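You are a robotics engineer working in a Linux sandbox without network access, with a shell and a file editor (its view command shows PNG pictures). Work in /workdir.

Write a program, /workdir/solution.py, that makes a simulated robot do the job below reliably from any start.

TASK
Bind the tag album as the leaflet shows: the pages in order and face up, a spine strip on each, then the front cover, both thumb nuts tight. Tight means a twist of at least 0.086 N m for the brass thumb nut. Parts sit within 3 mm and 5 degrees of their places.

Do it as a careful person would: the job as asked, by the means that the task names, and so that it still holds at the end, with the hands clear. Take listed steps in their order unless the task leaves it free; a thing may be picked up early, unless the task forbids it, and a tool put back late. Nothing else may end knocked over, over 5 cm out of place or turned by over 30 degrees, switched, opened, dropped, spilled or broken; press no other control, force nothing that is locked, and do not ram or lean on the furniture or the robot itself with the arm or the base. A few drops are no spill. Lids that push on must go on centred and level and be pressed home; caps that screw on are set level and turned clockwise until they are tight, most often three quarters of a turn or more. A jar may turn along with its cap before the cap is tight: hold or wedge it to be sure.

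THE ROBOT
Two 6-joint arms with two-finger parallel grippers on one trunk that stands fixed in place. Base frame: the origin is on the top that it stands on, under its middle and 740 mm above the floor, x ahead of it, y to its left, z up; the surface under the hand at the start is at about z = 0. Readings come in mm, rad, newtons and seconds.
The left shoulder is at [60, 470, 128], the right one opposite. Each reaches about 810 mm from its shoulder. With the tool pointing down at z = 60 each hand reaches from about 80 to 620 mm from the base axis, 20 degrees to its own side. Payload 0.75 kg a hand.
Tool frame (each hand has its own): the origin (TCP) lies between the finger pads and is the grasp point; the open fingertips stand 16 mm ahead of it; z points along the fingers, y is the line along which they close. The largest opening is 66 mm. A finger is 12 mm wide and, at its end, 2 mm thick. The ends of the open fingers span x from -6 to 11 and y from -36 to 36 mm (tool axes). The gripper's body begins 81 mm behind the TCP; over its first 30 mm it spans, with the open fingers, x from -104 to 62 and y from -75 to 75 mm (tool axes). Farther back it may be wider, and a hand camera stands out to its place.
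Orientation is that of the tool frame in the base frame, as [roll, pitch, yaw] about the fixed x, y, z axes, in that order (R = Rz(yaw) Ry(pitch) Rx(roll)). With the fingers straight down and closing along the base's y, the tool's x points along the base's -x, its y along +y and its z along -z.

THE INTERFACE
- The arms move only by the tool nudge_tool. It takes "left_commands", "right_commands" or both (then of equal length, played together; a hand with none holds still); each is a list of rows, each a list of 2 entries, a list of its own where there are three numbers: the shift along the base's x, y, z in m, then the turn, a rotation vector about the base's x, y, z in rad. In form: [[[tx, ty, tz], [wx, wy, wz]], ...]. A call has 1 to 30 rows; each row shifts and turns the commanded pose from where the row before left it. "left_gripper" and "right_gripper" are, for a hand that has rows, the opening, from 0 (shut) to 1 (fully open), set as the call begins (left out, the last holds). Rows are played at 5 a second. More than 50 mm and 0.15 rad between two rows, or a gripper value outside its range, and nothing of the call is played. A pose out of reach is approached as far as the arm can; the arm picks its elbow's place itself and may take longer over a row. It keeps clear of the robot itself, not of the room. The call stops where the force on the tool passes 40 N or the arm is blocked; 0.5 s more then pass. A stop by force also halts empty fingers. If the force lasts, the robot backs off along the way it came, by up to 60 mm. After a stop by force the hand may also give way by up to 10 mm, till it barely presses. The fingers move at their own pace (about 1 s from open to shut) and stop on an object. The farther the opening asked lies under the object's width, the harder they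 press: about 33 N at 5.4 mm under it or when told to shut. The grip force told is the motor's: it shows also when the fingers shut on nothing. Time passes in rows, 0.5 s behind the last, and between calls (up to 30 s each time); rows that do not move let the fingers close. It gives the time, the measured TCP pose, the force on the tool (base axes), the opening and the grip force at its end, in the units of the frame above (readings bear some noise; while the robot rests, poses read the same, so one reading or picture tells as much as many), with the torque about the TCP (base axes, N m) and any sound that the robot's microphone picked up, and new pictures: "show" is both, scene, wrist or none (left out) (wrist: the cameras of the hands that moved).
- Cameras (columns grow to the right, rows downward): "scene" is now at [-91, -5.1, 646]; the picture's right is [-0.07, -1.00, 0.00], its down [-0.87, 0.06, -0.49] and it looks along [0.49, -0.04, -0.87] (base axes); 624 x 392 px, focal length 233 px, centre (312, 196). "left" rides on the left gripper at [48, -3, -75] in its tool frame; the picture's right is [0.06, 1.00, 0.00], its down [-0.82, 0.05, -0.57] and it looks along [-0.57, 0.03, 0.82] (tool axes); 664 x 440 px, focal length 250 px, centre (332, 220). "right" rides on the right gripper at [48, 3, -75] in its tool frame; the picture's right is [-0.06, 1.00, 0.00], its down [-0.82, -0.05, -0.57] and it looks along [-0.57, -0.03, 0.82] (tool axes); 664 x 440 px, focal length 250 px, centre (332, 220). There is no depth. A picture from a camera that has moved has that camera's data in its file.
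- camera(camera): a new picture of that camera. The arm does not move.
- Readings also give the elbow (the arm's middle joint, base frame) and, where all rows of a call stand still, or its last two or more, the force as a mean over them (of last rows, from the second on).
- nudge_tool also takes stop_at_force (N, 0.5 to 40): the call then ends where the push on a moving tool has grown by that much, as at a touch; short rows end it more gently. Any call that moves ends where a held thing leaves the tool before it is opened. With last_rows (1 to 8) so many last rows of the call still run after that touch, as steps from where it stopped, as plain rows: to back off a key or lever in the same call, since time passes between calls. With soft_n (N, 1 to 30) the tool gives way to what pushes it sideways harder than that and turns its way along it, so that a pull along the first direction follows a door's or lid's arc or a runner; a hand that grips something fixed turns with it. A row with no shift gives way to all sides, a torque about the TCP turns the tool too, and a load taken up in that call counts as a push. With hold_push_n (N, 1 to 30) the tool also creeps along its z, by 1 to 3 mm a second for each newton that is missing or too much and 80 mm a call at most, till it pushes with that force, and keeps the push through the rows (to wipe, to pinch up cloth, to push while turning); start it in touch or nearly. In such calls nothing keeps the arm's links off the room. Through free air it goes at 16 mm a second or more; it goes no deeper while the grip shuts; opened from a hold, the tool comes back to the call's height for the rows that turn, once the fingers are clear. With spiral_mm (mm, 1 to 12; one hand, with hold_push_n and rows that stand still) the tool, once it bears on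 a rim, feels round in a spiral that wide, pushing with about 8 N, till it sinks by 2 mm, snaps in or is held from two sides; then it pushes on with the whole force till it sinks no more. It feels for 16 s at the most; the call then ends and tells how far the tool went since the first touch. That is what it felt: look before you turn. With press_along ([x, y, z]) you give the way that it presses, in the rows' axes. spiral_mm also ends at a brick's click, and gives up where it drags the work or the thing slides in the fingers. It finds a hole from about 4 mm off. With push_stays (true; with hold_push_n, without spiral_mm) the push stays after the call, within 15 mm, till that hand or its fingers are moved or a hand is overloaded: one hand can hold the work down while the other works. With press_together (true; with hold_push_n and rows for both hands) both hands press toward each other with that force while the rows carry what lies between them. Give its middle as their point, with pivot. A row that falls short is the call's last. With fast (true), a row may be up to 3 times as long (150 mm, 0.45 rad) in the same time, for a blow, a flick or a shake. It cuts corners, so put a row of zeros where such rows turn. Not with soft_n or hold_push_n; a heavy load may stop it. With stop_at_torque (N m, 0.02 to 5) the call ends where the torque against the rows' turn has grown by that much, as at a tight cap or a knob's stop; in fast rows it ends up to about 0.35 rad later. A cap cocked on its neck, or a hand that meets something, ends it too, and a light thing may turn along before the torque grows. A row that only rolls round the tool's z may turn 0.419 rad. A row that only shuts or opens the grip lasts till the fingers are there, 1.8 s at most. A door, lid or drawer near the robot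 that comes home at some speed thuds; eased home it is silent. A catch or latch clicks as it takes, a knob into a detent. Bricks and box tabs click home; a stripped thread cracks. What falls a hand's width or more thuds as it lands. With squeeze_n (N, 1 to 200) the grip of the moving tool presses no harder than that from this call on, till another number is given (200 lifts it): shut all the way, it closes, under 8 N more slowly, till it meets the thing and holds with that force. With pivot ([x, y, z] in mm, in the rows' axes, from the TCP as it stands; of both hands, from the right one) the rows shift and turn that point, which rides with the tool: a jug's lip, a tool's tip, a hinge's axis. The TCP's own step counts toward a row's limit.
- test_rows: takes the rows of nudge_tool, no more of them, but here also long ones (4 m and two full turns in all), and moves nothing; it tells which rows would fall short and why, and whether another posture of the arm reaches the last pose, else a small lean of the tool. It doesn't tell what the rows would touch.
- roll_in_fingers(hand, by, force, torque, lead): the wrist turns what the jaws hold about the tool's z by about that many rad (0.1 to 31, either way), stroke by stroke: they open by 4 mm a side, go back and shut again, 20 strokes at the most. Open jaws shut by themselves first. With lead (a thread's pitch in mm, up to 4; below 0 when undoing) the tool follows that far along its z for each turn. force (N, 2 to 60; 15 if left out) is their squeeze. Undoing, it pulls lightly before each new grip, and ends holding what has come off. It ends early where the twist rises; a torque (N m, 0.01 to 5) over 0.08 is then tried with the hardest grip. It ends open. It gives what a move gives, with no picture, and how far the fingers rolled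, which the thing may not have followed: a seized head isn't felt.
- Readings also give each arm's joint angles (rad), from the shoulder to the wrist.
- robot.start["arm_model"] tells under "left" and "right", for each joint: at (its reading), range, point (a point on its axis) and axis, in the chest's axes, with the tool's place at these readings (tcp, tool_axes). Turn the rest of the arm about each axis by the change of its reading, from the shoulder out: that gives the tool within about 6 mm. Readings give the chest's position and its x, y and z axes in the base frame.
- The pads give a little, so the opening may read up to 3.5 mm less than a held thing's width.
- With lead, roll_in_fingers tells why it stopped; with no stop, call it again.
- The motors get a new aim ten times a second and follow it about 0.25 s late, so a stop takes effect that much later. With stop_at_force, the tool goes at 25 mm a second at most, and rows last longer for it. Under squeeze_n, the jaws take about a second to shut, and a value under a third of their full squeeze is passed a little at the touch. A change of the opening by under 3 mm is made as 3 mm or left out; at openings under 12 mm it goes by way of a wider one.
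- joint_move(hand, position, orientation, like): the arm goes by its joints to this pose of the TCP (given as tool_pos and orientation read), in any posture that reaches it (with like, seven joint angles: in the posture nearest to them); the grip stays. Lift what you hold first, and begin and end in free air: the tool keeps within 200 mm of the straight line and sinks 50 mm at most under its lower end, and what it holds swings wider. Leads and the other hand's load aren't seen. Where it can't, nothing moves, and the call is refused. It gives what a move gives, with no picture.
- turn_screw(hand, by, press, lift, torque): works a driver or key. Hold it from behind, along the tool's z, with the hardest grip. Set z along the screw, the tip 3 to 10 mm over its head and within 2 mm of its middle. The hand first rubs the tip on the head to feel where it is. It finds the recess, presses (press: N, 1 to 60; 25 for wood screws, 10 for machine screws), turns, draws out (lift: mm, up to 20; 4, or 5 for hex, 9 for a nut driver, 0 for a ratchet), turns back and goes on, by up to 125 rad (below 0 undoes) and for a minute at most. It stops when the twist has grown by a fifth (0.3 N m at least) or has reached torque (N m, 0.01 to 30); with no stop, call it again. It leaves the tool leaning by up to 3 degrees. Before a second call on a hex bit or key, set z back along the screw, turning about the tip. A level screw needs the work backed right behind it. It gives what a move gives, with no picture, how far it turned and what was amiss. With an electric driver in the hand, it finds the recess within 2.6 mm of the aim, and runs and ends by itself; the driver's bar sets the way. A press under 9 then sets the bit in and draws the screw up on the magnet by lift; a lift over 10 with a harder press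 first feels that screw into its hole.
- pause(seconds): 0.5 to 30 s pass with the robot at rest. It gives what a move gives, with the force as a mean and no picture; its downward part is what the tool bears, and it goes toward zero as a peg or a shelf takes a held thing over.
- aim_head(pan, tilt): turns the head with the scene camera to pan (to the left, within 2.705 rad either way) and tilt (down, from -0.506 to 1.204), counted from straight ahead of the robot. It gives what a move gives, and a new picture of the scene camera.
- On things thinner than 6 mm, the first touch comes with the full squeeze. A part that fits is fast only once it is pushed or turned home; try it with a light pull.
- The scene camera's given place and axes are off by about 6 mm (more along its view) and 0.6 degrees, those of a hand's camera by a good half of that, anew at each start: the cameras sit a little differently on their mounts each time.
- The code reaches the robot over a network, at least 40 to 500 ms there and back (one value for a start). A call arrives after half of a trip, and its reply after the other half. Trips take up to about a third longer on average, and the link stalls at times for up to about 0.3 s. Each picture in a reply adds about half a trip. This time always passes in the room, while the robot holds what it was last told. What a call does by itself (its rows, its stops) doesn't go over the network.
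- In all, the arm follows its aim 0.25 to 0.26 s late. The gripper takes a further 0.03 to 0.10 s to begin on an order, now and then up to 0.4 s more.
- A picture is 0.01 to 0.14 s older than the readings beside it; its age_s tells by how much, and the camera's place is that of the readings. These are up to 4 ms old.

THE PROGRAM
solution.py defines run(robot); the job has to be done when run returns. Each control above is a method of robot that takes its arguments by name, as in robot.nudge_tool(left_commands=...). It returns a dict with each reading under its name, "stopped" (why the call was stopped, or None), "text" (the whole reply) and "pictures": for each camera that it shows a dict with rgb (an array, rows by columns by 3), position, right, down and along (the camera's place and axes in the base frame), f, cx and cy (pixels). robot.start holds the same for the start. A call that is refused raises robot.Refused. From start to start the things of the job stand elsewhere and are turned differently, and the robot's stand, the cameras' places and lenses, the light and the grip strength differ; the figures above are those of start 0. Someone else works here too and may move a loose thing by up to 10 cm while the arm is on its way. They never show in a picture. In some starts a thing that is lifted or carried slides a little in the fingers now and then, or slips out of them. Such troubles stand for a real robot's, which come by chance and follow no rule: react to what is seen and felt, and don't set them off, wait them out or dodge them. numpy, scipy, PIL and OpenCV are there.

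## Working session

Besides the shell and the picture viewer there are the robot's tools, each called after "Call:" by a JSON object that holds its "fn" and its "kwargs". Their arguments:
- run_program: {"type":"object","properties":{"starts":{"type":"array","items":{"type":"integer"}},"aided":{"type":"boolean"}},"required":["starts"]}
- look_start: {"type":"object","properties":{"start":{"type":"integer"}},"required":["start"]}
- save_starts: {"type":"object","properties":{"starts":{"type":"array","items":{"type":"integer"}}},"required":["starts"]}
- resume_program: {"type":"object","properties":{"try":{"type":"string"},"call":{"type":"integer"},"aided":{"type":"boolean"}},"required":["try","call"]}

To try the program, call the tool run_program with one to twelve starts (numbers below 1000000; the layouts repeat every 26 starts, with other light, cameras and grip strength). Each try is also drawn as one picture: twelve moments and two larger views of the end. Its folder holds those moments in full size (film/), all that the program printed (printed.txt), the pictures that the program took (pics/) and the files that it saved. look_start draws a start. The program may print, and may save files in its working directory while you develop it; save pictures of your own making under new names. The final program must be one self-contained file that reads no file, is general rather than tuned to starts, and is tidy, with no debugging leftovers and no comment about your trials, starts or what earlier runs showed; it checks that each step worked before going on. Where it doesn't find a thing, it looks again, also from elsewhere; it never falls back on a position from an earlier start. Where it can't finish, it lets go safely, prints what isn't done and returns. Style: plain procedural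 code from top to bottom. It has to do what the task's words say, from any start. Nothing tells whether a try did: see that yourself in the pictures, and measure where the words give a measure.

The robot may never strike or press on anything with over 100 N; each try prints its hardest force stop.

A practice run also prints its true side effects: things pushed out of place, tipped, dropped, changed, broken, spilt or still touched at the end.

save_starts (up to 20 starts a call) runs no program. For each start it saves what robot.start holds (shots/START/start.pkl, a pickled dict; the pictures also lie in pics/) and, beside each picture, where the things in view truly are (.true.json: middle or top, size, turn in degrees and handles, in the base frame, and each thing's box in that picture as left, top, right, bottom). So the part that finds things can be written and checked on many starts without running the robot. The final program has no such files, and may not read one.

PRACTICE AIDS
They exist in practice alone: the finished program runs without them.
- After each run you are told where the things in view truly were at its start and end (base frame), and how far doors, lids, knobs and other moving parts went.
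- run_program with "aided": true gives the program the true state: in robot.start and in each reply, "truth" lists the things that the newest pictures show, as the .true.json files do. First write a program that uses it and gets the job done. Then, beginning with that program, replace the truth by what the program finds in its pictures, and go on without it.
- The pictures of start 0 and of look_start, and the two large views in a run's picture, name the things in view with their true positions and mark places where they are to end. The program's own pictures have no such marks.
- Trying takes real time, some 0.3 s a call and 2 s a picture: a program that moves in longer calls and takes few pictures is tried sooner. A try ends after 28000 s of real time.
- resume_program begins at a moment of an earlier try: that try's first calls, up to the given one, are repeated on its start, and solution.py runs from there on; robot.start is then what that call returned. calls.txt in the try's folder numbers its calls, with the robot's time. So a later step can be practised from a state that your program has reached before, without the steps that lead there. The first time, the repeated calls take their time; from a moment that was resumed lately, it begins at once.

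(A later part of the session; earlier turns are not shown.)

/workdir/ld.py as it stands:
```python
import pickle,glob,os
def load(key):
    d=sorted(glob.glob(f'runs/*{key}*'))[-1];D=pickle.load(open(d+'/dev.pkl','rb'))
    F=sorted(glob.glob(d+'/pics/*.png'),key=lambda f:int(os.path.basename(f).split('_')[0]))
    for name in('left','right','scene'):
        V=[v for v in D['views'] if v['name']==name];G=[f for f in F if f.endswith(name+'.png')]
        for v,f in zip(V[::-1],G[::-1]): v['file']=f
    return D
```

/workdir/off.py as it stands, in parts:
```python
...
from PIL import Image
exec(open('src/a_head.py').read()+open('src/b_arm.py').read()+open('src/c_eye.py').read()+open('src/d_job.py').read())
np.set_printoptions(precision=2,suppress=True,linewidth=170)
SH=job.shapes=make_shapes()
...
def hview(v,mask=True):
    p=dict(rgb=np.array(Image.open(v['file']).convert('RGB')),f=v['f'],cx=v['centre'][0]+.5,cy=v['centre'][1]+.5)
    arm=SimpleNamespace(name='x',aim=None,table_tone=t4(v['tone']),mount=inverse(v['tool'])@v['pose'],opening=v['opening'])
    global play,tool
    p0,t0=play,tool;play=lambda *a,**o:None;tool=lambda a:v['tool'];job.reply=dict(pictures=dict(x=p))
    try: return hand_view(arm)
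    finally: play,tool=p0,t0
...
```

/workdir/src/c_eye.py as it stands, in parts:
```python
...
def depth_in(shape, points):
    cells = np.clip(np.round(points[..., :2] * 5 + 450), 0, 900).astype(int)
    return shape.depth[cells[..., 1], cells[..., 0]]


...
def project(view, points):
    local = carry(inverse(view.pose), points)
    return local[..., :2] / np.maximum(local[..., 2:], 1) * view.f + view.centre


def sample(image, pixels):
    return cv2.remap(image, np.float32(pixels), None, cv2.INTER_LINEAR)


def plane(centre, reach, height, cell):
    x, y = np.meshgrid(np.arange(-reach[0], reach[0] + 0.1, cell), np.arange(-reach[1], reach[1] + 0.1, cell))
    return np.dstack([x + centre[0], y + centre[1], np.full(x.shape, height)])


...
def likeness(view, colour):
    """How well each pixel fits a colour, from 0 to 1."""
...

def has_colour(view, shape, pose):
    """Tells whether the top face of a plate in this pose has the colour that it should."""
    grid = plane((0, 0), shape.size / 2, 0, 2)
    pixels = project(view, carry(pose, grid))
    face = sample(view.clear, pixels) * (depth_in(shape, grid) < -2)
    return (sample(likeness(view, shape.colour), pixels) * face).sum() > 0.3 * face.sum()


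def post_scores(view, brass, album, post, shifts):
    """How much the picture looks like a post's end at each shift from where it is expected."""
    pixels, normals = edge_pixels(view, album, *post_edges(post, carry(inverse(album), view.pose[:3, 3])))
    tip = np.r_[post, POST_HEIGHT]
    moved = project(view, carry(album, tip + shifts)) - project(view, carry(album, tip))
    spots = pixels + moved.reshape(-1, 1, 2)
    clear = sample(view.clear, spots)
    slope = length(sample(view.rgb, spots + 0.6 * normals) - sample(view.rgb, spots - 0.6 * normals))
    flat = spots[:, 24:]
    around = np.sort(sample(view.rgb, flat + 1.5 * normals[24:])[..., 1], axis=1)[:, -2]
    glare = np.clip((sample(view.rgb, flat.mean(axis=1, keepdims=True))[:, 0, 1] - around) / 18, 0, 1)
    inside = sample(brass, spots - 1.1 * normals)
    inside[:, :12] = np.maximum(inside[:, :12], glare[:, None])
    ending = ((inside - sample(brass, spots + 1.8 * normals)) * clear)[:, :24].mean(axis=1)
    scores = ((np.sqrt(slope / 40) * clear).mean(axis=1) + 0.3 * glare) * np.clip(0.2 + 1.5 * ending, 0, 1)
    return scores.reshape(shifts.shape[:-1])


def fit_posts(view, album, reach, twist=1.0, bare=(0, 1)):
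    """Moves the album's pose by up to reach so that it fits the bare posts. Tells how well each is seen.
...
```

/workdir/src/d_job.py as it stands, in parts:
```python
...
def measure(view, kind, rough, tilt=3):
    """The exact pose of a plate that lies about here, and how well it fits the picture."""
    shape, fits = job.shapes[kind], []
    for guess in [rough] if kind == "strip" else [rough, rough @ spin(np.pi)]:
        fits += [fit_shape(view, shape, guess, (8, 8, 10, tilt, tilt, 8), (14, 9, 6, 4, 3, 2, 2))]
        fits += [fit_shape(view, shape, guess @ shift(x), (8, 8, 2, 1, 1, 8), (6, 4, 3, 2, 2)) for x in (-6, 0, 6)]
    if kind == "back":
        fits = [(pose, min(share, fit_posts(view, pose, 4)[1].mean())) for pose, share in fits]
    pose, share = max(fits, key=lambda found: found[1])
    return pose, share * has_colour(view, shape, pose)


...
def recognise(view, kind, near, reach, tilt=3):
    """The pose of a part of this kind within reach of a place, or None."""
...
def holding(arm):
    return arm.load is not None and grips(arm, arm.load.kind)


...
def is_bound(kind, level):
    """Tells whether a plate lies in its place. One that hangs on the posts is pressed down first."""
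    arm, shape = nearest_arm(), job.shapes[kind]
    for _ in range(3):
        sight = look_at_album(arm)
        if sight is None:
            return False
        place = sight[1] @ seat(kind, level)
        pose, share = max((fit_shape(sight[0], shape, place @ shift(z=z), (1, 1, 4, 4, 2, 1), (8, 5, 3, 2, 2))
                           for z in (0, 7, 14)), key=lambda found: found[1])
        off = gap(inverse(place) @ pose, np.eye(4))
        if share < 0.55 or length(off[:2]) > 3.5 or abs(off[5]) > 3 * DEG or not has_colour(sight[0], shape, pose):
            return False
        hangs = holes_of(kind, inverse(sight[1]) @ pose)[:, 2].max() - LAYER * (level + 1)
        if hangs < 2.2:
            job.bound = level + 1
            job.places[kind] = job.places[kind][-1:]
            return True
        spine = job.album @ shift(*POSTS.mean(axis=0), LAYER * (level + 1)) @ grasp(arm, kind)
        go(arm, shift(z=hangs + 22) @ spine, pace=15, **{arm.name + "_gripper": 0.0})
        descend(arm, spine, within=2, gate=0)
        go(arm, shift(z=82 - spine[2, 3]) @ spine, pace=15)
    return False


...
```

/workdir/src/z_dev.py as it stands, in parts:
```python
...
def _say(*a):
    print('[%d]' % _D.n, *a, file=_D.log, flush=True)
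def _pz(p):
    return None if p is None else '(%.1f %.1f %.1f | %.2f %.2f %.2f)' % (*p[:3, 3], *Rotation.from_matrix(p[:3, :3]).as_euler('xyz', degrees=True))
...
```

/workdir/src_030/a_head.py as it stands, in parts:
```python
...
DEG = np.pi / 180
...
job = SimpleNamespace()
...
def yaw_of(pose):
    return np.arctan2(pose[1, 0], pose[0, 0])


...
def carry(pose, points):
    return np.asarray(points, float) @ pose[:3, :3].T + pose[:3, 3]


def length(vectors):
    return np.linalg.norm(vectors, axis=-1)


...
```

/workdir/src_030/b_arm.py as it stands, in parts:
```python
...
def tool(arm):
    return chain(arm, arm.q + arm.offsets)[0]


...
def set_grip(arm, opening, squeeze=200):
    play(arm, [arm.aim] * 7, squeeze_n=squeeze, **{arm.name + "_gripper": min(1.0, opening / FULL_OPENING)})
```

View /workdir/pics/m1.png

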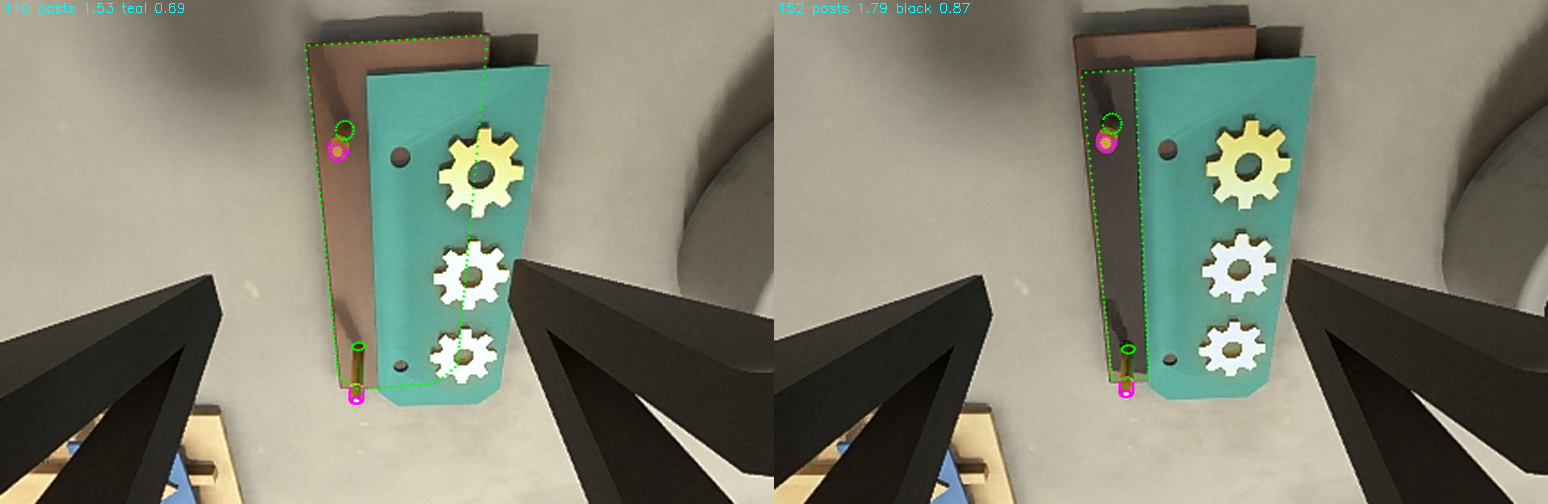

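View /workdir/pics/m.png

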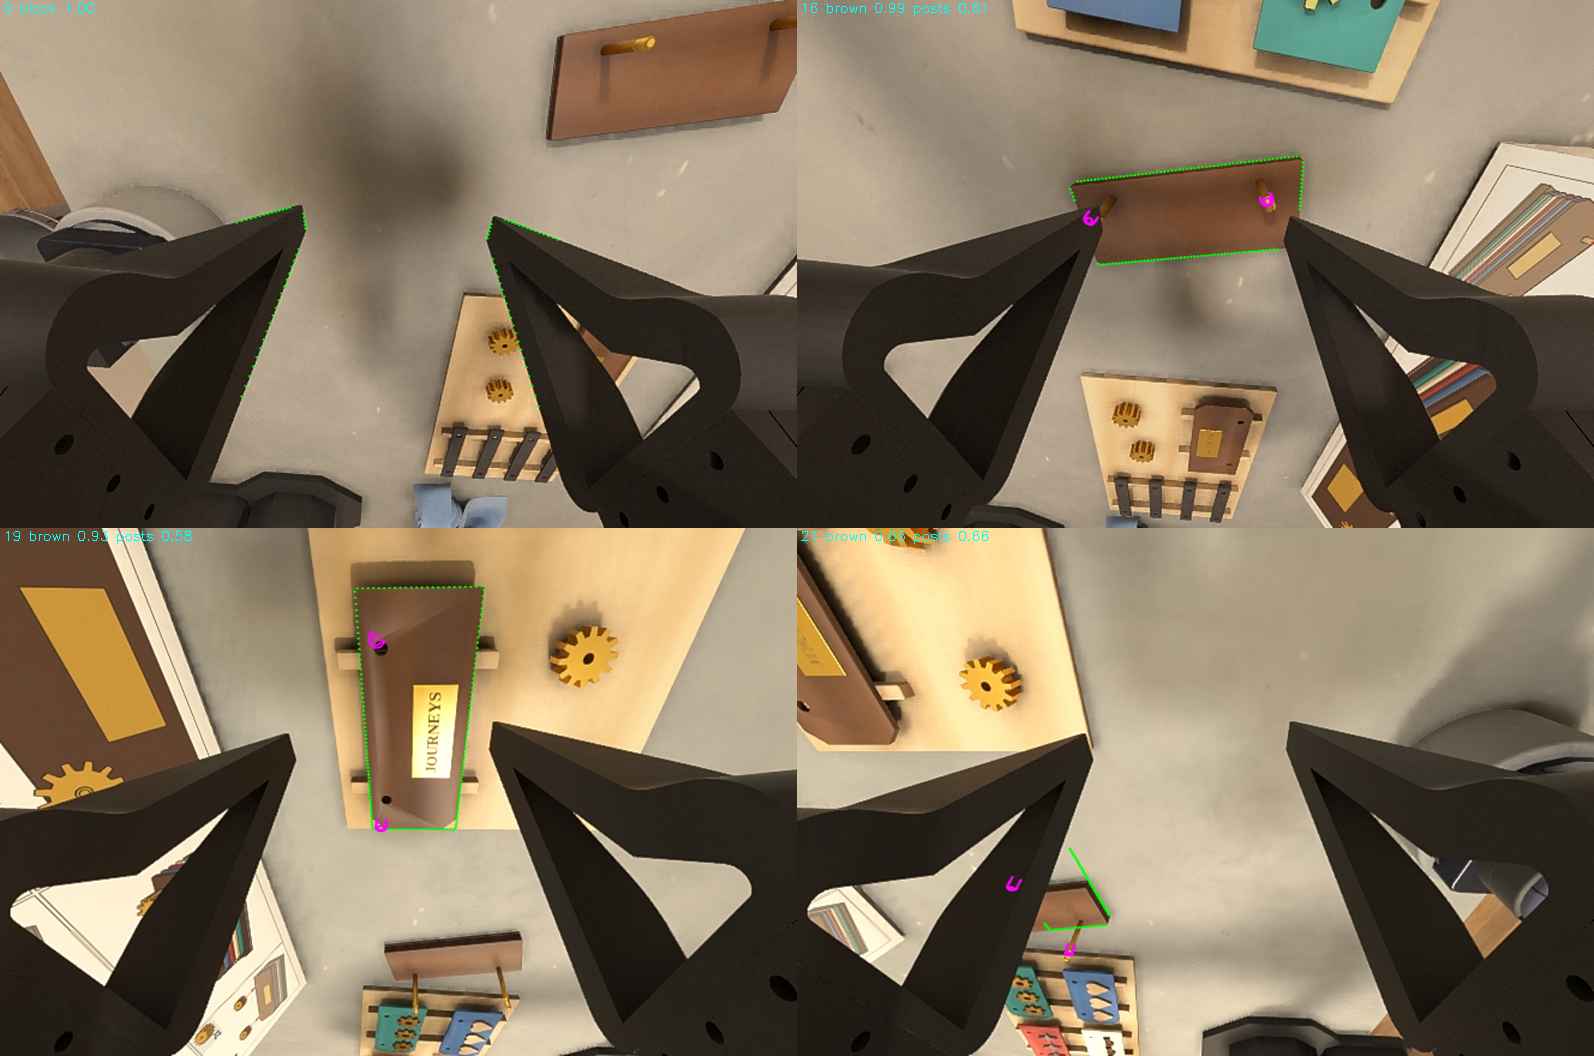

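```bash
cd /workdir && for d in runs/02[5-9]* runs/03*; do grep -B3 "nudge_tool.*held thing" $d/dev.txt 2>/dev/null | grep -v TROUBLE | cut -c1-90 | sed "s|^|${d:5} |" | tail -20 | grep -B2 "held thing"; done | head -50
cat > /tmp/b1.py <<'E'
exec(open('off.py').read())
import re
def stats(view,shape,pose):
    grid = plane((0, 0), shape.size / 2, 0, 1)
    px = project(view, carry(pose, grid));d=depth_in(shape,grid);cl=sample(view.clear,px)>.99
    al=sample(likeness(view,shape.colour),px)
    face=cl&(d<-2);band=cl&(d<-1.5)&(d>-4)
    sides=[band&(grid[...,1]>shape.size[1]/2-4.5),band&(grid[...,1]<-shape.size[1]/2+4.5),band&(grid[...,0]>shape.size[0]/2-4.5),band&(grid[...,0]<-shape.size[0]/2+4.5)]
    mid=cl&(abs(grid[...,0])<30)&(abs(grid[...,1])<22);g=sample(view.tone[...,3],px)[mid]
    return al[face].mean(),[round(float(al[s].mean()),2) if s.any() else -1 for s in sides],np.ptp(np.percentile(g,[30,88])) if len(g) else -1
out={}
for d in sorted(glob.glob('runs/029*')+glob.glob('runs/03[02]*')):
    D=load(d[5:]);txt=open(d+'/dev.txt').read()
    checks={int(m.group(1)):(m.group(2),m.group(3)) for m in re.finditer(r"\[(\d+)\] CHECK \('(.*?)', \d\) (\w+)",txt)}
    meas=[(int(m.group(1)),m.group(2),float(m.group(3))) for m in re.finditer(r"\[(\d+)\]   measure (back|cover) \[.*\) (\S+)\]",txt)]
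    line=[];l2=[]
    for v in D['views']:
        if v['n'] in checks and v['name']!='scene':
            k,ok=checks[v['n']];F=[f for f in v['fits'] if f['colour']==SH[k].colour]
            if not F: continue
            f=max(F,key=lambda f:f['share']);s=stats(hview(v),SH[k],f['pose'])
            line.append('%s%s %.2f f%.2f %s'%(k[:2],ok[0],f['share'],s[0],min(x for x in s[1] if x>=0)))
        m=[x for x in meas if x[0]==v['n']]
        if m and v['name']!='scene' and len(l2)<18:
            f=max([f for f in v['fits'] if f['colour']=='brown'],key=lambda f:f['share'])
            if f['share']>.7: l2.append('%s z%d %.2f'%(m[0][1][0],f['pose'][2,3],stats(hview(v),SH['back'],f['pose'])[2]))
        elif m and m[0][1]=='cover':
            f=max([f for f in v['fits'] if f['colour']=='brown'],key=lambda f:f['share'])
            if f['share']>.7: l2.append('c z%d %.2f'%(f['pose'][2,3],stats(hview(v),SH['back'],f['pose'])[2]))
    print(d[5:],' | '.join(line));print('     ',' | '.join(l2))
E
python3 /tmp/b1.py
```

```text
029_start2 [895]    truth album back  [161.0, 3.0, 22.0] -92.0 0 [0.0, 45.0]
029_start2 [895]    truth brass thumb [176.0, -40.0, 43.0] -132.0 0 [37.0, 50.0]
029_start2 [896] nudge_tool {'stop_at_torque': 0.2} stopped in row 14 (right hand): the held thing le
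--
029_start2 [917]    truth album back  [162.0, 9.0, 22.0] -88.0 0 [0.0, 45.0]
029_start2 [917]    truth brass thumb [181.0, -32.0, 43.0] -134.0 0 [37.0, 50.0]
029_start2 [918] nudge_tool {'stop_at_torque': 0.2} stopped in row 12 (right hand): the held thing le
--
029_start2 [939]    truth album back  [162.0, 14.0, 22.0] -86.0 0 [0.0, 45.0]
029_start2 [939]    truth brass thumb [182.0, -27.0, 43.0] -137.0 0 [37.0, 50.0]
029_start2 [940] nudge_tool {'stop_at_torque': 0.2} stopped in row 13 (right hand): the held thing le
--
029_start2 [960]    truth album back  [166.0, 21.0, 22.0] -81.0 0 [0.0, 45.0]
029_start2 [960]    truth brass thumb [189.0, -18.0, 43.0] -138.0 0 [37.0, 50.0]
029_start2 [961] nudge_tool {'stop_at_torque': 0.2} stopped in row 13 (right hand): the held thing le
030_start1 [32]    before grip album back with two posts [353.0, -18.0, 23.0] -30.0 (345.9 -17.7 19.1
030_start1 [33]    opening 53.3
030_start1 [34] nudge_tool {} stopped in row 7 (right hand): the held thing left the tool; the comman
030_start7 [433]    before grip red tag page [240.0, 208.0, 10.0] -88.0 (244.6 204.8 26.2 | 163.35 0.
030_start7 [434]    opening 53.2
030_start7 [436] nudge_tool {} stopped in row 3 (left hand): the held thing left the tool; the comman
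--
030_start7 [462]    before grip red tag page [250.0, 213.0, 11.0] -79.0 (255.3 209.4 27.1 | 161.53 0.
030_start7 [463]    opening 53.2
030_start7 [464] nudge_tool {} stopped in row 6 (left hand): the held thing left the tool; the comman
--
030_start7 [487]    before grip red tag page [254.0, 212.0, 12.0] -81.0 (258.4 208.3 28.2 | 159.25 0.
030_start7 [488]    opening 53.2
030_start7 [490] nudge_tool {} stopped in row 7 (left hand): the held thing left the tool; the comman
--
030_start7 [707]    before grip album front cover [378.0, -95.0, 16.0] -91.0 (385.9 -93.3 28.2 | -179
030_start7 [708]    opening 53.2
030_start7 [710] nudge_tool {} stopped in row 8 (right hand): the held thing left the tool; the comma
032_start8 [98]   held teal page (3.0 0.1 12.1 | -179.82 0.54 179.63) opening 53.1 grip 16.2
032_start8 [98]   posts [1.3 0.9] [-0.18 -0.61  0.  ] -0.19
032_start8 [99] nudge_tool {} stopped in row 4 (left hand): the held thing left the tool; the command
029_start0 teT 0.92 f0.74 0.87 | stT 0.85 f0.76 0.37 | crT 0.94 f0.59 0.55 | stT 0.91 f0.66 0.27 | reT 0.94 f0.88 1.0 | stT 0.92 f0.64 0.21 | blT 0.92 f0.74 1.0 | stT 0.91 f0.79 0.44 | coT 0.94 f0.64 0.43
      b z9 0.16 | b z10 0.19 | b z10 0.16 | b z7 0.17 | b z8 0.22 | b z11 0.10 | b z9 0.18 | b z9 0.14 | b z7 0.08 | b z8 0.14 | b z9 0.13 | b z9 0.16 | b z10 0.12 | b z7 0.21 | b z9 0.05 | b z10 0.09 | b z8 0.30 | c z18 0.99
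029_start1 teT 0.94 f0.74 0.88 | stT 0.93 f0.64 0.26 | crF 0.52 f0.12 0.0 | crF 0.49 f0.13 0.0 | crF 0.49 f0.13 0.0 | crF 0.47 f0.13 0.0 | crF 0.49 f0.13 0.0 | crF 0.50 f0.13 0.0
      b z6 0.19 | b z5 0.13 | b z8 0.10 | b z1 0.07 | b z6 0.09 | b z9 0.18 | b z8 0.08 | b z9 0.19 | b z9 0.14 | b z9 0.20 | b z8 0.29 | b z7 0.31 | b z9 0.12 | b z9 0.12 | b z9 0.31
029_start2 teT 0.91 f0.74 0.87 | stT 0.93 f0.61 0.25 | crT 0.93 f0.58 0.59 | stT 0.93 f0.71 0.22 | reT 0.92 f0.88 1.0 | stT 0.89 f0.60 0.15 | blT 0.92 f0.73 1.0 | stT 0.90 f0.73 0.36 | coT 0.91 f0.62 0.34
      b z7 0.13 | b z6 0.20 | b z6 0.21 | b z9 0.30 | b z10 0.16 | b z8 0.23 | b z8 0.16 | b z9 0.25 | b z7 0.27 | b z9 0.12 | b z9 0.14 | b z8 0.24 | b z11 0.19 | b z7 0.06 | b z9 0.19 | b z9 0.14 | b z9 0.20 | c z16 1.02 | c z36 0.72 | c z36 0.63
029_start4 teT 0.93 f0.76 0.88 | stT 0.84 f0.63 0.26 | crF 0.51 f0.15 0.0 | crF 0.52 f0.15 0.0 | crF 0.52 f0.16 0.0 | crF 0.46 f0.15 0.0 | crF 0.47 f0.16 0.0 | crF 0.48 f0.15 0.0
      b z8 0.17 | b z19 0.81 | b z3 0.09 | b z8 0.04 | b z17 0.54 | b z10 0.09 | b z7 0.11 | b z7 0.11 | b z13 0.14 | b z11 0.08 | b z5 0.09 | b z7 0.13 | b z11 0.15 | b z7 0.10 | b z13 0.17 | b z10 0.14 | b z7 0.17 | b z10 0.19
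030_start1 teT 0.92 f0.74 0.88 | stT 0.89 f0.65 0.28 | crT 0.95 f0.47 0.56 | stT 0.92 f0.56 0.2 | reT 0.95 f0.88 0.97 | stT 0.91 f0.55 0.17 | blT 0.93 f0.74 1.0 | stT 0.92 f0.67 0.31 | coT 0.91 f0.60 0.31
      b z7 0.19 | b z5 0.12 | b z4 0.08 | b z9 0.16 | b z9 0.07 | b z9 0.17 | b z9 0.12 | b z8 0.10 | b z6 0.21 | b z9 0.14 | b z9 0.11 | b z10 0.22 | b z8 0.06 | b z9 0.12 | b z9 0.18 | b z9 0.07 | b z10 0.20 | b z10 0.13 | c z18 0.94
030_start4 teT 0.93 f0.75 0.88 | stT 0.81 f0.59 0.25 | crT 0.94 f0.58 0.6 | stT 0.93 f0.64 0.21 | reT 0.93 f0.88 0.94 | stT 0.91 f0.61 0.1 | blT 0.93 f0.74 1.0 | stT 0.90 f0.58 0.28 | coT 0.90 f0.54 0.22
      b z8 0.17 | b z18 0.81 | b z14 0.06 | b z8 0.04 | b z17 0.48 | b z10 0.09 | b z7 0.11 | b z8 0.11 | b z12 0.14 | b z9 0.08 | b z20 0.10 | b z15 0.13 | b z9 0.14 | b z5 0.09 | b z11 0.16 | b z9 0.13 | b z7 0.17 | b z10 0.18 | c z17 0.80
030_start6 teT 0.92 f0.74 0.86 | stT 0.93 f0.81 0.38 | crT 0.91 f0.58 0.59 | stT 0.93 f0.74 0.3 | reT 0.93 f0.87 0.99 | stT 0.90 f0.78 0.28 | blT 0.91 f0.73 1.0 | stT 0.90 f0.71 0.37 | coT 0.88 f0.61 0.37
      b z14 0.16 | b z12 0.07 | b z13 0.06 | b z8 0.05 | b z10 0.10 | b z8 0.05 | b z13 0.18 | b z11 0.09 | b z11 0.18 | b z11 0.14 | b z10 0.19 | b z8 0.17 | b z8 0.24 | b z9 0.09 | b z9 0.12 | b z8 0.26 | c z16 0.99 | c z37 0.86 | c z-4 1.06 | c z18 1.06 | c z32 0.93 | c z36 0.76
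030_start7 teT 0.91 f0.74 0.87 | stT 0.85 f0.55 0.22 | crT 0.93 f0.57 0.68 | stT 0.86 f0.53 0.17 | reF 0.90 f0.00 0.0 | reF 0.92 f0.00 0.0 | reF 0.90 f0.00 0.0 | reF 0.89 f0.00 0.0 | reF 0.89 f0.00 0.0 | reT 0.93 f0.87 0.98 | stT 0.83 f0.50 0.09 | blT 0.94 f0.73 1.0 | stT 0.89 f0.49 0.23 | coF 0.80 f0.01 0.0 | coT 0.90 f0.60 0.3
      b z5 0.12 | b z7 0.16 | b z8 0.15 | b z6 0.16 | b z8 0.16 | b z11 0.14 | b z8 0.20 | b z7 0.11 | b z6 0.30 | b z16 0.96 | b z0 0.07 | b z12 0.69 | b z3 0.03 | b z5 0.10 | b z7 0.07 | b z8 0.07 | b z7 0.33 | b z5 0.21 | c z17 0.96 | c z6 0.59 | c z41 0.66 | c z41 0.49 | c z41 0.66 | c z41 0.49 | c z35 0.63 | c z41 0.49 | c z42 0.70 | c z42 0.65 | c z41 0.49 | c z42 0.68 | c z41 0.65 | c z41 0.49 | c z41 0.55 | c z41 0.48 | c z42 0.42 | c z41 0.68
032_start8 teT 0.69 f0.57 0.0 | stT 0.89 f0.50 0.22 | crT 0.95 f0.67 0.72 | stT 0.93 f0.55 0.22 | reT 0.91 f0.88 0.99 | stT 0.91 f0.65 0.25 | blT 0.92 f0.74 1.0 | stT 0.93 f0.67 0.36 | coT 0.92 f0.57 0.24
      b z10 0.21 | b z8 0.18 | b z7 0.15 | b z9 0.19 | b z11 0.15 | b z7 0.13 | b z9 0.19 | b z11 0.18 | b z10 0.14 | b z8 0.19 | b z10 0.15 | b z10 0.20 | b z6 0.25 | b z8 0.21 | b z8 0.08 | b z9 0.18 | b z8 0.28 | c z18 0.96
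032_start9 
      b z9 0.11 | b z19 1.04 | b z21 0.76 | b z15 0.69 | b z12 0.06 | b z9 0.13 | b z9 0.11 | b z19 0.96 | b z21 0.78 | b z15 0.76 | b z9 0.13 | b z9 0.11 | b z19 0.93 | b z21 0.78 | b z15 0.70 | b z9 0.14 | b z6 0.22 | b z9 0.11
```

```bash
cd /workdir && cat > /tmp/b2.py <<'E'
exec(open('off.py').read())
import re
def stats(view,shape,pose):
    grid = plane((0, 0), shape.size / 2, 0, 2)
    px = project(view, carry(pose, grid));face=sample(view.clear,px)*(depth_in(shape,grid)<-2)
    al=sample(likeness(view,shape.colour),px)*face
    return [float(a.sum()/max(f.sum(),1e-3)) for a,f in zip(np.array_split(al,4),np.array_split(face,4))],al.sum()/face.sum()
R={}
for d in sorted(glob.glob('runs/029*')+glob.glob('runs/03[02]*')):
    D=load(d[5:]);txt=open(d+'/dev.txt').read()
    checks={int(m.group(1)):(m.group(2),m.group(3)) for m in re.finditer(r"\[(\d+)\] CHECK \('(.*?)', \d\) (\w+)",txt)}
    meas={int(m.group(1)):m.group(2) for m in re.finditer(r"\[(\d+)\]   measure (.*?) \[.*\) (\S+)\]",txt) if float(m.group(3))>.68}
    for v in D['views']:
        for tag,k in (('chk',checks.get(v['n'],(0,0))[0] if checks.get(v['n'],(0,0))[1]=='True' else 0),('mea',meas.get(v['n']))):
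            if k and v['name']!='scene':
                F=[f for f in v['fits'] if f['colour']==SH[k].colour]
                if not F: continue
                f=max(F,key=lambda f:f['share']);s,a=stats(hview(v),SH[k],f['pose'])
                R.setdefault((tag,k),[]).append((round(min(s),2),round(float(a),2),round(s[-1],2),d[5:],v['n']))
for k in sorted(R): print(k,len(R[k]),sorted(R[k])[:4])
E
python3 /tmp/b2.py
```

```text
('chk', 'blue page') 7 [(0.38, 0.73, 0.93, '029_start2', 538), (0.38, 0.73, 0.93, '030_start6', 368), (0.39, 0.74, 0.94, '030_start1', 506), (0.39, 0.74, 0.94, '030_start7', 632)]
('chk', 'cover') 7 [(0.37, 0.55, 0.75, '030_start4', 461), (0.37, 0.57, 0.75, '032_start8', 497), (0.41, 0.61, 0.78, '030_start1', 610), (0.41, 0.62, 0.82, '030_start6', 460)]
('chk', 'cream page') 7 [(0.27, 0.58, 0.6, '030_start7', 318), (0.3, 0.59, 0.64, '029_start0', 361), (0.3, 0.59, 0.65, '030_start6', 201), (0.3, 0.59, 0.66, '029_start2', 268)]
('chk', 'red page') 7 [(0.69, 0.88, 0.92, '030_start7', 550), (0.7, 0.88, 0.91, '029_start2', 351), (0.7, 0.88, 0.91, '030_start6', 282), (0.71, 0.88, 0.91, '030_start1', 422)]
('chk', 'strip') 30 [(0.45, 0.5, 0.57, '032_start8', 162), (0.47, 0.49, 0.53, '030_start7', 694), (0.48, 0.5, 0.52, '030_start7', 592), (0.51, 0.56, 0.63, '032_start8', 276)]
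('chk', 'teal page') 9 [(0.0, 0.56, 0.0, '032_start8', 110), (0.46, 0.74, 0.92, '029_start0', 275), (0.47, 0.74, 0.9, '029_start1', 133), (0.47, 0.74, 0.9, '029_start2', 124)]
('mea', 'back') 164 [(0.27, 0.37, 0.52, '030_start7', 23), (0.37, 0.44, 0.53, '030_start7', 21), (0.38, 0.46, 0.55, '030_start4', 70), (0.39, 0.47, 0.59, '029_start4', 30)]
('mea', 'blue page') 9 [(0.39, 0.73, 0.93, '029_start2', 504), (0.39, 0.75, 1.0, '029_start0', 501), (0.39, 0.75, 1.0, '029_start2', 400), (0.39, 0.75, 1.0, '030_start4', 350)]
('mea', 'cover') 30 [(0.0, 0.6, 0.0, '030_start6', 1154), (0.27, 0.31, 0.27, '030_start7', 1256), (0.27, 0.34, 0.36, '030_start7', 1469), (0.28, 0.3, 0.28, '030_start7', 1501)]
('mea', 'cream page') 45 [(0.11, 0.19, 0.24, '029_start1', 453), (0.13, 0.2, 0.23, '029_start1', 561), (0.29, 0.57, 0.29, '029_start4', 333), (0.3, 0.76, 0.96, '029_start1', 523)]
('mea', 'red page') 16 [(0.61, 0.86, 1.0, '030_start7', 500), (0.67, 0.88, 1.0, '029_start2', 316), (0.68, 0.88, 1.0, '030_start7', 504), (0.69, 0.87, 0.92, '030_start4', 267)]
('mea', 'strip') 53 [(0.0, 0.5, 0.84, '029_start0', 544), (0.44, 0.44, 0.45, '030_start7', 322), (0.58, 0.58, 0.58, '030_start1', 347), (0.61, 0.64, 0.61, '030_start7', 556)]
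('mea', 'teal page') 14 [(0.49, 0.77, 1.0, '029_start4', 92), (0.49, 0.77, 1.0, '030_start4', 92), (0.49, 0.77, 1.0, '030_start6', 81), (0.49, 0.77, 1.0, '032_start8', 82)]
```

```bash
cd /workdir && python3 - <<'E'
def rep(a,b):
    global s
    assert s.count(a)==1,(a,s.count(a))
    s=s.replace(a,b)
s=open('src/c_eye.py').read()
a=s.index('def has_colour');b=s.index('def post_scores')
s=s[:a]+'''def has_colour(view, shape, pose):
    """Tells whether the top face of a plate in this pose has the colour that it should, along its spine too."""
    grid = plane((0, 0), shape.size / 2, 0, 2)
    pixels = project(view, carry(pose, grid))
    face = sample(view.clear, pixels) * (depth_in(shape, grid) < -2)
    alike = sample(likeness(view, shape.colour), pixels)
    return all((alike * part).sum() >= 0.25 * part.sum() for part in (face, face * (grid[..., 1] > shape.size[1] / 4)))


def is_plain(view, pose):
    """Tells whether the middle of a plate is free of a bright label."""
    pixels = project(view, carry(pose, plane((0, 0), (30, 22), 0, 1)))
    light = sample(view.tone[..., 3], pixels)[sample(view.clear, pixels) > 0.99]
    return len(light) > 1500 and np.ptp(np.percentile(light, (30, 88))) < 0.4


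'''+s[b:]
open('src/c_eye.py','w').write(s)
s=open('src/d_job.py').read()
rep('''    if kind == "back":
        fits = [(pose, min(share, fit_posts(view, pose, 4)[1].mean())) for pose, share in fits]
    pose, share = max(fits, key=lambda found: found[1])
    return pose, share * has_colour(view, shape, pose)
''','''    if kind == "back":  # only its posts tell which way round it lies, and that it is not the cover
        fits = [(pose, share, fit_posts(view, pose, 4)[1]) for pose, share in fits]
        pose, share, posts = max(fits, key=lambda found: found[1] * min(1, found[2].mean()))
        share *= posts.mean() > 0.9 or (posts.max() > 0.6 and is_plain(view, pose))
    else:
        pose, share = max(fits, key=lambda found: found[1])
    return pose, share * has_colour(view, shape, pose)
''')
rep("if share < 0.55 or length(off[:2]) > 3.5","if share < 0.7 or length(off[:2]) > 3.5")
open('src/d_job.py','w').write(s)
s=open('src/b_arm.py').read()
rep('[arm.aim] * 7','[arm.aim] * 4')
open('src/b_arm.py','w').write(s)
E
cat > /tmp/b3.py <<'E'
exec(open('off.py').read())
import re,time
for d in ('032_start9','030_start4','030_start7'):
    D=load(d);txt=open('runs/'+d+'/dev.txt').read()
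    ns=sorted({int(m.group(1)) for m in re.finditer(r"\[(\d+)\]   measure back",txt)})[:16]
    for v in D['views']:
        if v['n'] in ns and v['name']!='scene':
            g=[f for f in v['fits'] if f['colour']=='brown'][0]['guess'];t=time.time()
            p=recognise(hview(v),'back',g,130)
            print(d,v['n'],None if p is None else (p[:3,3].round(),round(yaw_of(p)/DEG)),'%.1fs'%(time.time()-t))
E
python3 /tmp/b3.py
cat > src/stress.py <<'E'
import random as _rd
_S = SimpleNamespace(done=set(), rows=None, key=None)
_play0 = play
def play(arm, aims, **o):
    key = (job.bound, len(job.screwed), job.album is None)
    if arm.load is not None and key not in _S.done and len(aims) > 1 and holding(arm) and not o:
        if _S.key != key: _S.key, _S.rows = key, _rd.randint(4, 52)
        _S.rows -= len(aims)
        if _S.rows < 0:
            _S.done.add(key)
            _play0(arm, aims[:max(1, len(aims) + _S.rows)])
            _play0(arm, [arm.aim] * 2, squeeze_n=200, **{arm.name + '_gripper': min(1, (arm.opening + 12) / 66)})
            _play0(arm, [arm.aim] * 2, **{arm.name + '_gripper': 0.0})
            _say('DROP', arm.load.kind, _pz(tool(arm)))
            return 'dropped'
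    return _play0(arm, aims, **o)
def tighten(post): pass
def nut_is_tight(post): return True
E
./mk.sh src/stress.py
```

```text
032_start9 16 (array([326., 137.,   9.]), 11) 0.7s
032_start9 19 None 0.6s
032_start9 21 None 1.2s
032_start9 33 None 1.2s
032_start9 35 None 1.2s
032_start9 38 None 1.2s
032_start9 42 (array([317., 124.,  15.]), -4) 0.6s
032_start9 48 (array([325., 141.,  11.]), 10) 0.6s
032_start9 50 (array([326., 138.,   9.]), 11) 0.6s
032_start9 52 None 1.1s
032_start9 58 (array([325., 137.,   9.]), 11) 0.6s
032_start9 61 None 1.2s
032_start9 63 None 1.2s
032_start9 75 None 1.2s
032_start9 77 None 1.2s
032_start9 80 None 0.6s
030_start4 14 (array([ 300., -133.,    9.]), -34) 0.6s
030_start4 16 None 1.2s
030_start4 18 None 1.2s
030_start4 20 None 1.2s
030_start4 22 (array([ 311., -135.,   13.]), -34) 0.7s
030_start4 24 None 1.2s
030_start4 26 None 2.3s
030_start4 28 None 1.8s
030_start4 30 (array([ 302., -130.,   10.]), -34) 0.7s
030_start4 32 (array([ 300., -131.,    7.]), -34) 0.7s
030_start4 34 (array([ 300., -128.,    8.]), -34) 0.7s
030_start4 36 (array([ 301., -138.,   13.]), -34) 0.6s
030_start4 38 (array([ 294., -148.,   10.]), -28) 0.6s
030_start4 40 (array([ 298., -143.,   20.]), -30) 0.7s
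030_start4 42 (array([ 294., -150.,   15.]), -31) 0.7s
030_start4 64 (array([150.,   1.,   9.]), -90) 0.7s
030_start7 16 (array([322., 147.,   6.]), 155) 0.6s
030_start7 19 (array([325., 146.,   7.]), 155) 0.7s
030_start7 21 (array([325., 148.,   9.]), 155) 0.6s
030_start7 23 (array([321., 142.,   6.]), 156) 0.6s
030_start7 25 (array([327., 138.,   8.]), 156) 0.6s
030_start7 27 (array([329., 135.,  11.]), 156) 0.7s
030_start7 29 (array([331., 135.,   8.]), 157) 0.7s
030_start7 104 None 0.7s
030_start7 108 (array([269.,  66.,   6.]), -150) 0.7s
030_start7 111 None 0.7s
030_start7 113 (array([266.,  61.,   1.]), -149) 0.6s
030_start7 123 None 0.7s
030_start7 125 None 1.2s
030_start7 127 None 1.3s
030_start7 130 (array([269.,  65.,   5.]), -149) 0.7s
030_start7 132 (array([269.,  64.,   7.]), -149) 0.7s
```

```bash
cd /workdir && python3 sh.py 030_start4 34,36,38,40,42,30 0.8 3; grep "^\[\(3[0-9]\|4[0-2]\)\]" runs/030_start4/dev.txt | grep -v posts | cut -c1-150
```

```text
[30]   measure back [(302.0 -130.0 10.2 | 0.70 0.43 -34.38) 0.83]
[32]   measure back [(299.8 -131.4 7.2 | 1.99 1.59 -33.82) 0.98]
[34]   measure back [(299.7 -128.3 8.1 | 0.72 0.65 -33.64) 0.98]
[34]   offsets [ 0.    0.    0.    0.    0.    0.    0.19 -0.15 -0.04 -0.73  0.83  0.02]
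[36]   measure back [(300.9 -137.6 12.7 | 1.21 -0.40 -33.60) 0.72]
[36]   offsets [ 0.    0.    0.    0.    0.    0.    0.04 -1.2   1.61 -0.73  1.31 -5.72]
[38]   measure back [(293.8 -148.0 9.9 | -0.15 -0.36 -27.71) 0.97]
[38]   offsets [ 0.    0.    0.    0.    0.    0.    0.28  0.1  -0.23 -0.79  1.7  -3.28]
[40]   measure back [(298.5 -143.3 20.3 | 0.39 -0.68 -29.91) 0.98]
[40]   offsets [ 0.    0.    0.    0.    0.    0.   -0.05 -1.2   1.86 -0.27  1.15 -3.09]
[42]   measure back [(294.2 -149.9 15.1 | 0.32 -0.15 -30.92) 0.86]
[42]   offsets [ 0.    0.    0.    0.    0.    0.    0.01 -1.52  2.37 -0.4   1.02 -3.13]
```

View /workdir/pics/m.png

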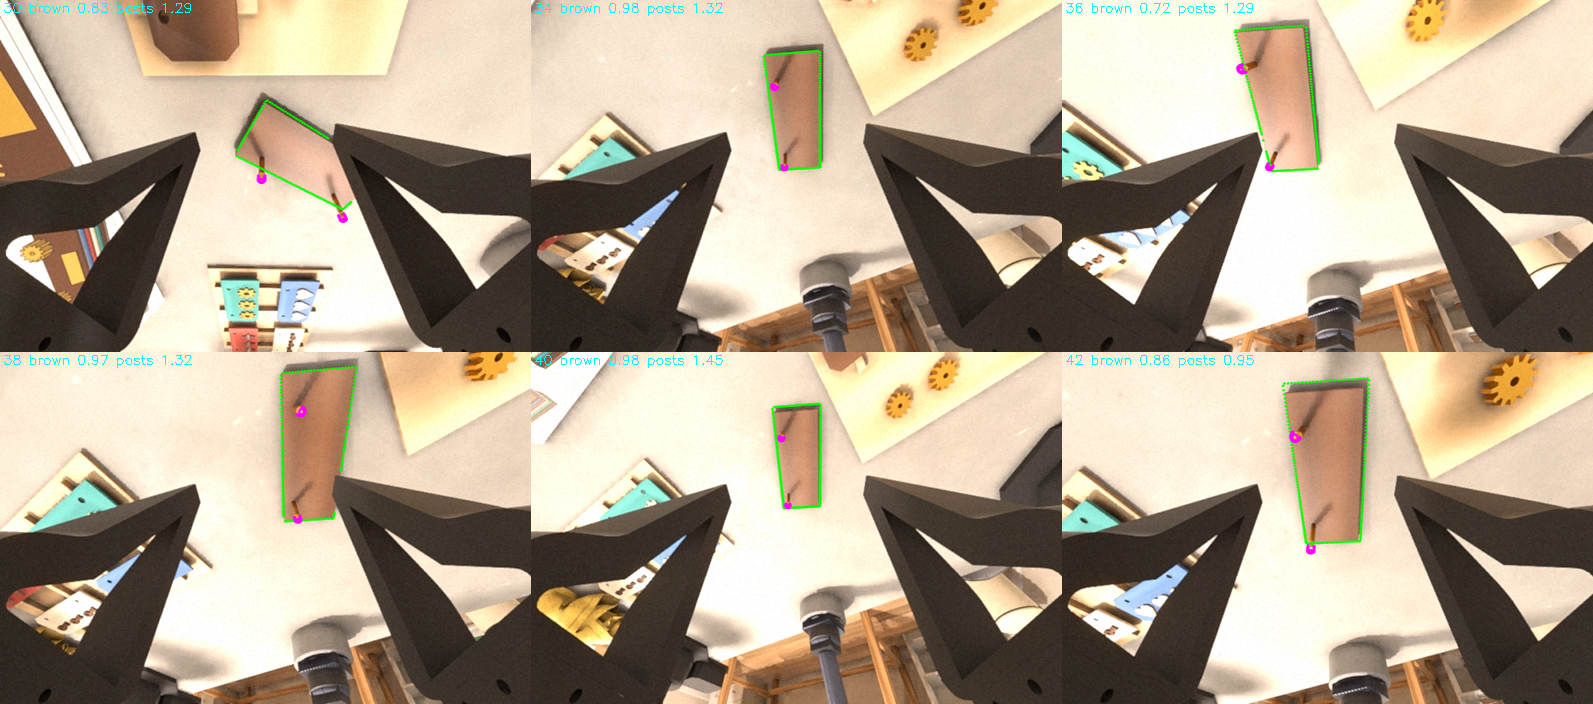

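Call:
{"fn": "run_program", "kwargs": {"starts": [10,11], "aided": true}}

```text
start 10: the program ran to its end; ended at 615 s after 329 calls; force stops 0; side effects: none; picture: runs/033_start10/film.png
truly, at the start (base frame, mm): album back with two posts middle [268.0, 45.0, 23.0], turned -118.0 degrees; black spine strip middle [232.0, -300.0, 16.0], turned -90.0 degrees; teal tag page middle [340.0, 247.0, 17.0], turned -94.0 degrees; black spine strip middle [274.0, -300.0, 16.0], turned -90.0 degrees; cream tag page middle [264.0, 412.0, 17.0], turned -94.0 degrees; black spine strip middle [316.0, -300.0, 16.0], turned -90.0 degrees; red tag page middle [350.0, 406.0, 17.0], turned -94.0 degrees; black spine strip middle [358.0, -300.0, 16.0], turned -90.0 degrees; blue tag page middle [254.0, 252.0, 17.0], turned -94.0 degrees; album front cover middle [338.0, -140.0, 16.0], turned -90.0 degrees; brass thumb nut middle [250.0, -122.0, 13.0], turned 93.0 degrees; brass thumb nut middle [247.0, -172.0, 13.0], turned -90.0 degrees; album parts board middle [295.0, -220.0, 7.0], turned -90.0 degrees; tag page board middle [302.0, 329.0, 7.0], turned -94.0 degrees; tag album leaflet middle [535.0, -13.0, 133.0], turned -91.0 degrees; red ribbon reel middle [575.0, -400.0, 12.0], turned -90.0 degrees
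truly, at the end (base frame, mm): album back with two posts middle [156.0, 5.0, 23.0], turned -90.0 degrees; black spine strip middle [173.0, 5.0, 14.0], turned -89.0 degrees; teal tag page middle [156.0, 4.0, 12.0], turned -89.0 degrees; black spine strip middle [274.0, -300.0, 16.0], turned -90.0 degrees; cream tag page middle [122.0, 26.0, 13.0], turned -91.0 degrees; black spine strip middle [316.0, -300.0, 16.0], turned -90.0 degrees; red tag page middle [350.0, 406.0, 17.0], turned -94.0 degrees; black spine strip middle [358.0, -300.0, 16.0], turned -90.0 degrees; blue tag page middle [254.0, 252.0, 17.0], turned -94.0 degrees; album front cover middle [338.0, -140.0, 16.0], turned -90.0 degrees; brass thumb nut middle [250.0, -122.0, 13.0], turned 93.0 degrees; brass thumb nut middle [247.0, -172.0, 13.0], turned -90.0 degrees; napkin middle [250.0, -503.0, 20.0], its own corners [[241.0, -415.0, 1.0], [227.0, -485.0, 6.0], [240.0, -607.0, 1.0], [331.0, -444.0, 1.0]], 24% lying open; album parts board middle [295.0, -220.0, 7.0], turned -90.0 degrees; red ribbon reel middle [575.0, -400.0, 12.0], turned -90.0 degrees; tag page board middle [302.0, 329.0, 7.0], turned -94.0 degrees
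trying again: the left arm was stopped: dropped
trying again: the left arm was stopped: dropped
trying again: the right arm was stopped: dropped
trying again: the left arm was stopped: stopped in row 30 (left hand): the held thing left the tool; the commanded pose is now the measured one
trying again: the cream page is not in the hand
trying again: the left arm fell short
trying again: it found no way there; nothing moved
trying again: the left arm fell short
trying again: it found no way there; nothing moved
trying again: the left arm fell short
trying again: it found no way there; nothing moved
trying again: the left arm fell short
Not done: binding the cream page (layer 3), binding the strip (layer 4), binding the red page (layer 5), binding the strip (layer 6), binding the blue page (layer 7), binding the strip (layer 8), binding the cover (layer 9), setting on the right nut, tightening the right nut, setting on the left nut, tightening the left nut

start 11: the program ran to its end; ended at 974 s after 550 calls; force stops 0; side effects: none; picture: runs/033_start11/film.png
truly, at the start (base frame, mm): album back with two posts middle [311.0, 13.0, 23.0], turned -159.0 degrees; black spine strip middle [234.0, -303.0, 16.0], turned -85.0 degrees; teal tag page middle [340.0, 229.0, 17.0], turned -92.0 degrees; black spine strip middle [275.0, -299.0, 16.0], turned -85.0 degrees; cream tag page middle [259.0, 392.0, 17.0], turned -92.0 degrees; black spine strip middle [317.0, -295.0, 16.0], turned -85.0 degrees; red tag page middle [345.0, 389.0, 17.0], turned -92.0 degrees; black spine strip middle [359.0, -291.0, 16.0], turned -85.0 degrees; blue tag page middle [254.0, 232.0, 17.0], turned -92.0 degrees; album front cover middle [324.0, -134.0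, 16.0], turned -85.0 degrees; brass thumb nut middle [231.0, -110.0, 13.0], turned -85.0 degrees; brass thumb nut middle [237.0, -174.0, 13.0], turned -85.0 degrees; tag album leaflet middle [558.0, 71.0, 133.0], turned -102.0 degrees; tag page board middle [299.0, 310.0, 7.0], turned -92.0 degrees; album parts board middle [289.0, -217.0, 7.0], turned -85.0 degrees
truly, at the end (base frame, mm): album back with two posts middle [137.0, -8.0, 23.0], turned -105.0 degrees; black spine strip middle [153.0, -160.0, 2.0], turned -82.0 degrees; teal tag page middle [137.0, -7.0, 12.0], turned -105.0 degrees; cream tag page middle [137.0, -8.0, 18.0], turned -104.0 degrees; black spine strip middle [154.0, -12.0, 19.0], turned -105.0 degrees; red tag page middle [137.0, -8.0, 24.0], turned -105.0 degrees; black spine strip middle [332.0, -280.0, 16.0], turned -82.0 degrees; blue tag page middle [254.0, 232.0, 17.0], turned -92.0 degrees; album front cover middle [291.0, -125.0, 16.0], turned -82.0 degrees; brass thumb nut middle [195.0, -106.0, 13.0], turned -82.0 degrees; brass thumb nut middle [204.0, -169.0, 13.0], turned -82.0 degrees; napkin middle [250.0, -503.0, 20.0], its own corners [[241.0, -415.0, 1.0], [227.0, -485.0, 6.0], [240.0, -607.0, 1.0], [331.0, -444.0, 1.0]], 24% lying open; rumpled yellow t-shirt middle [240.0, 624.0, 28.0], its own corners (two of the hem, then the upper outer ends) [[177.0, 642.0, 2.0], [206.0, 555.0, 2.0], [236.0, 528.0, 1.0], [196.0, 706.0, 1.0]], the middle of its top edge [339.0, 603.0, 2.0], 20% lying open; tag page board middle [299.0, 310.0, 7.0], turned -92.0 degrees; album parts board middle [259.0, -210.0, 7.0], turned -82.0 degrees; red ribbon reel middle [575.0, -400.0, 12.0], turned -90.0 degrees
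trying again: the left arm was stopped: dropped
trying again: the left arm was stopped: dropped
trying again: the right arm was stopped: dropped
trying again: the left arm was stopped: dropped
trying again: the right arm was stopped: dropped
trying again: the left arm was stopped: dropped
trying again: the strip is not in the hand
trying again: the strip is not in the hand
trying again: the strip is not in the hand
trying again: the strip is not in the hand
trying again: the strip is not in the hand
trying again: the strip is not in the hand
trying again: the strip is not in the hand
trying again: the strip is not in the hand
Not done: binding the strip (layer 6), binding the blue page (layer 7), binding the strip (layer 8), binding the cover (layer 9), setting on the right nut, tightening the right nut, setting on the left nut, tightening the left nut
```

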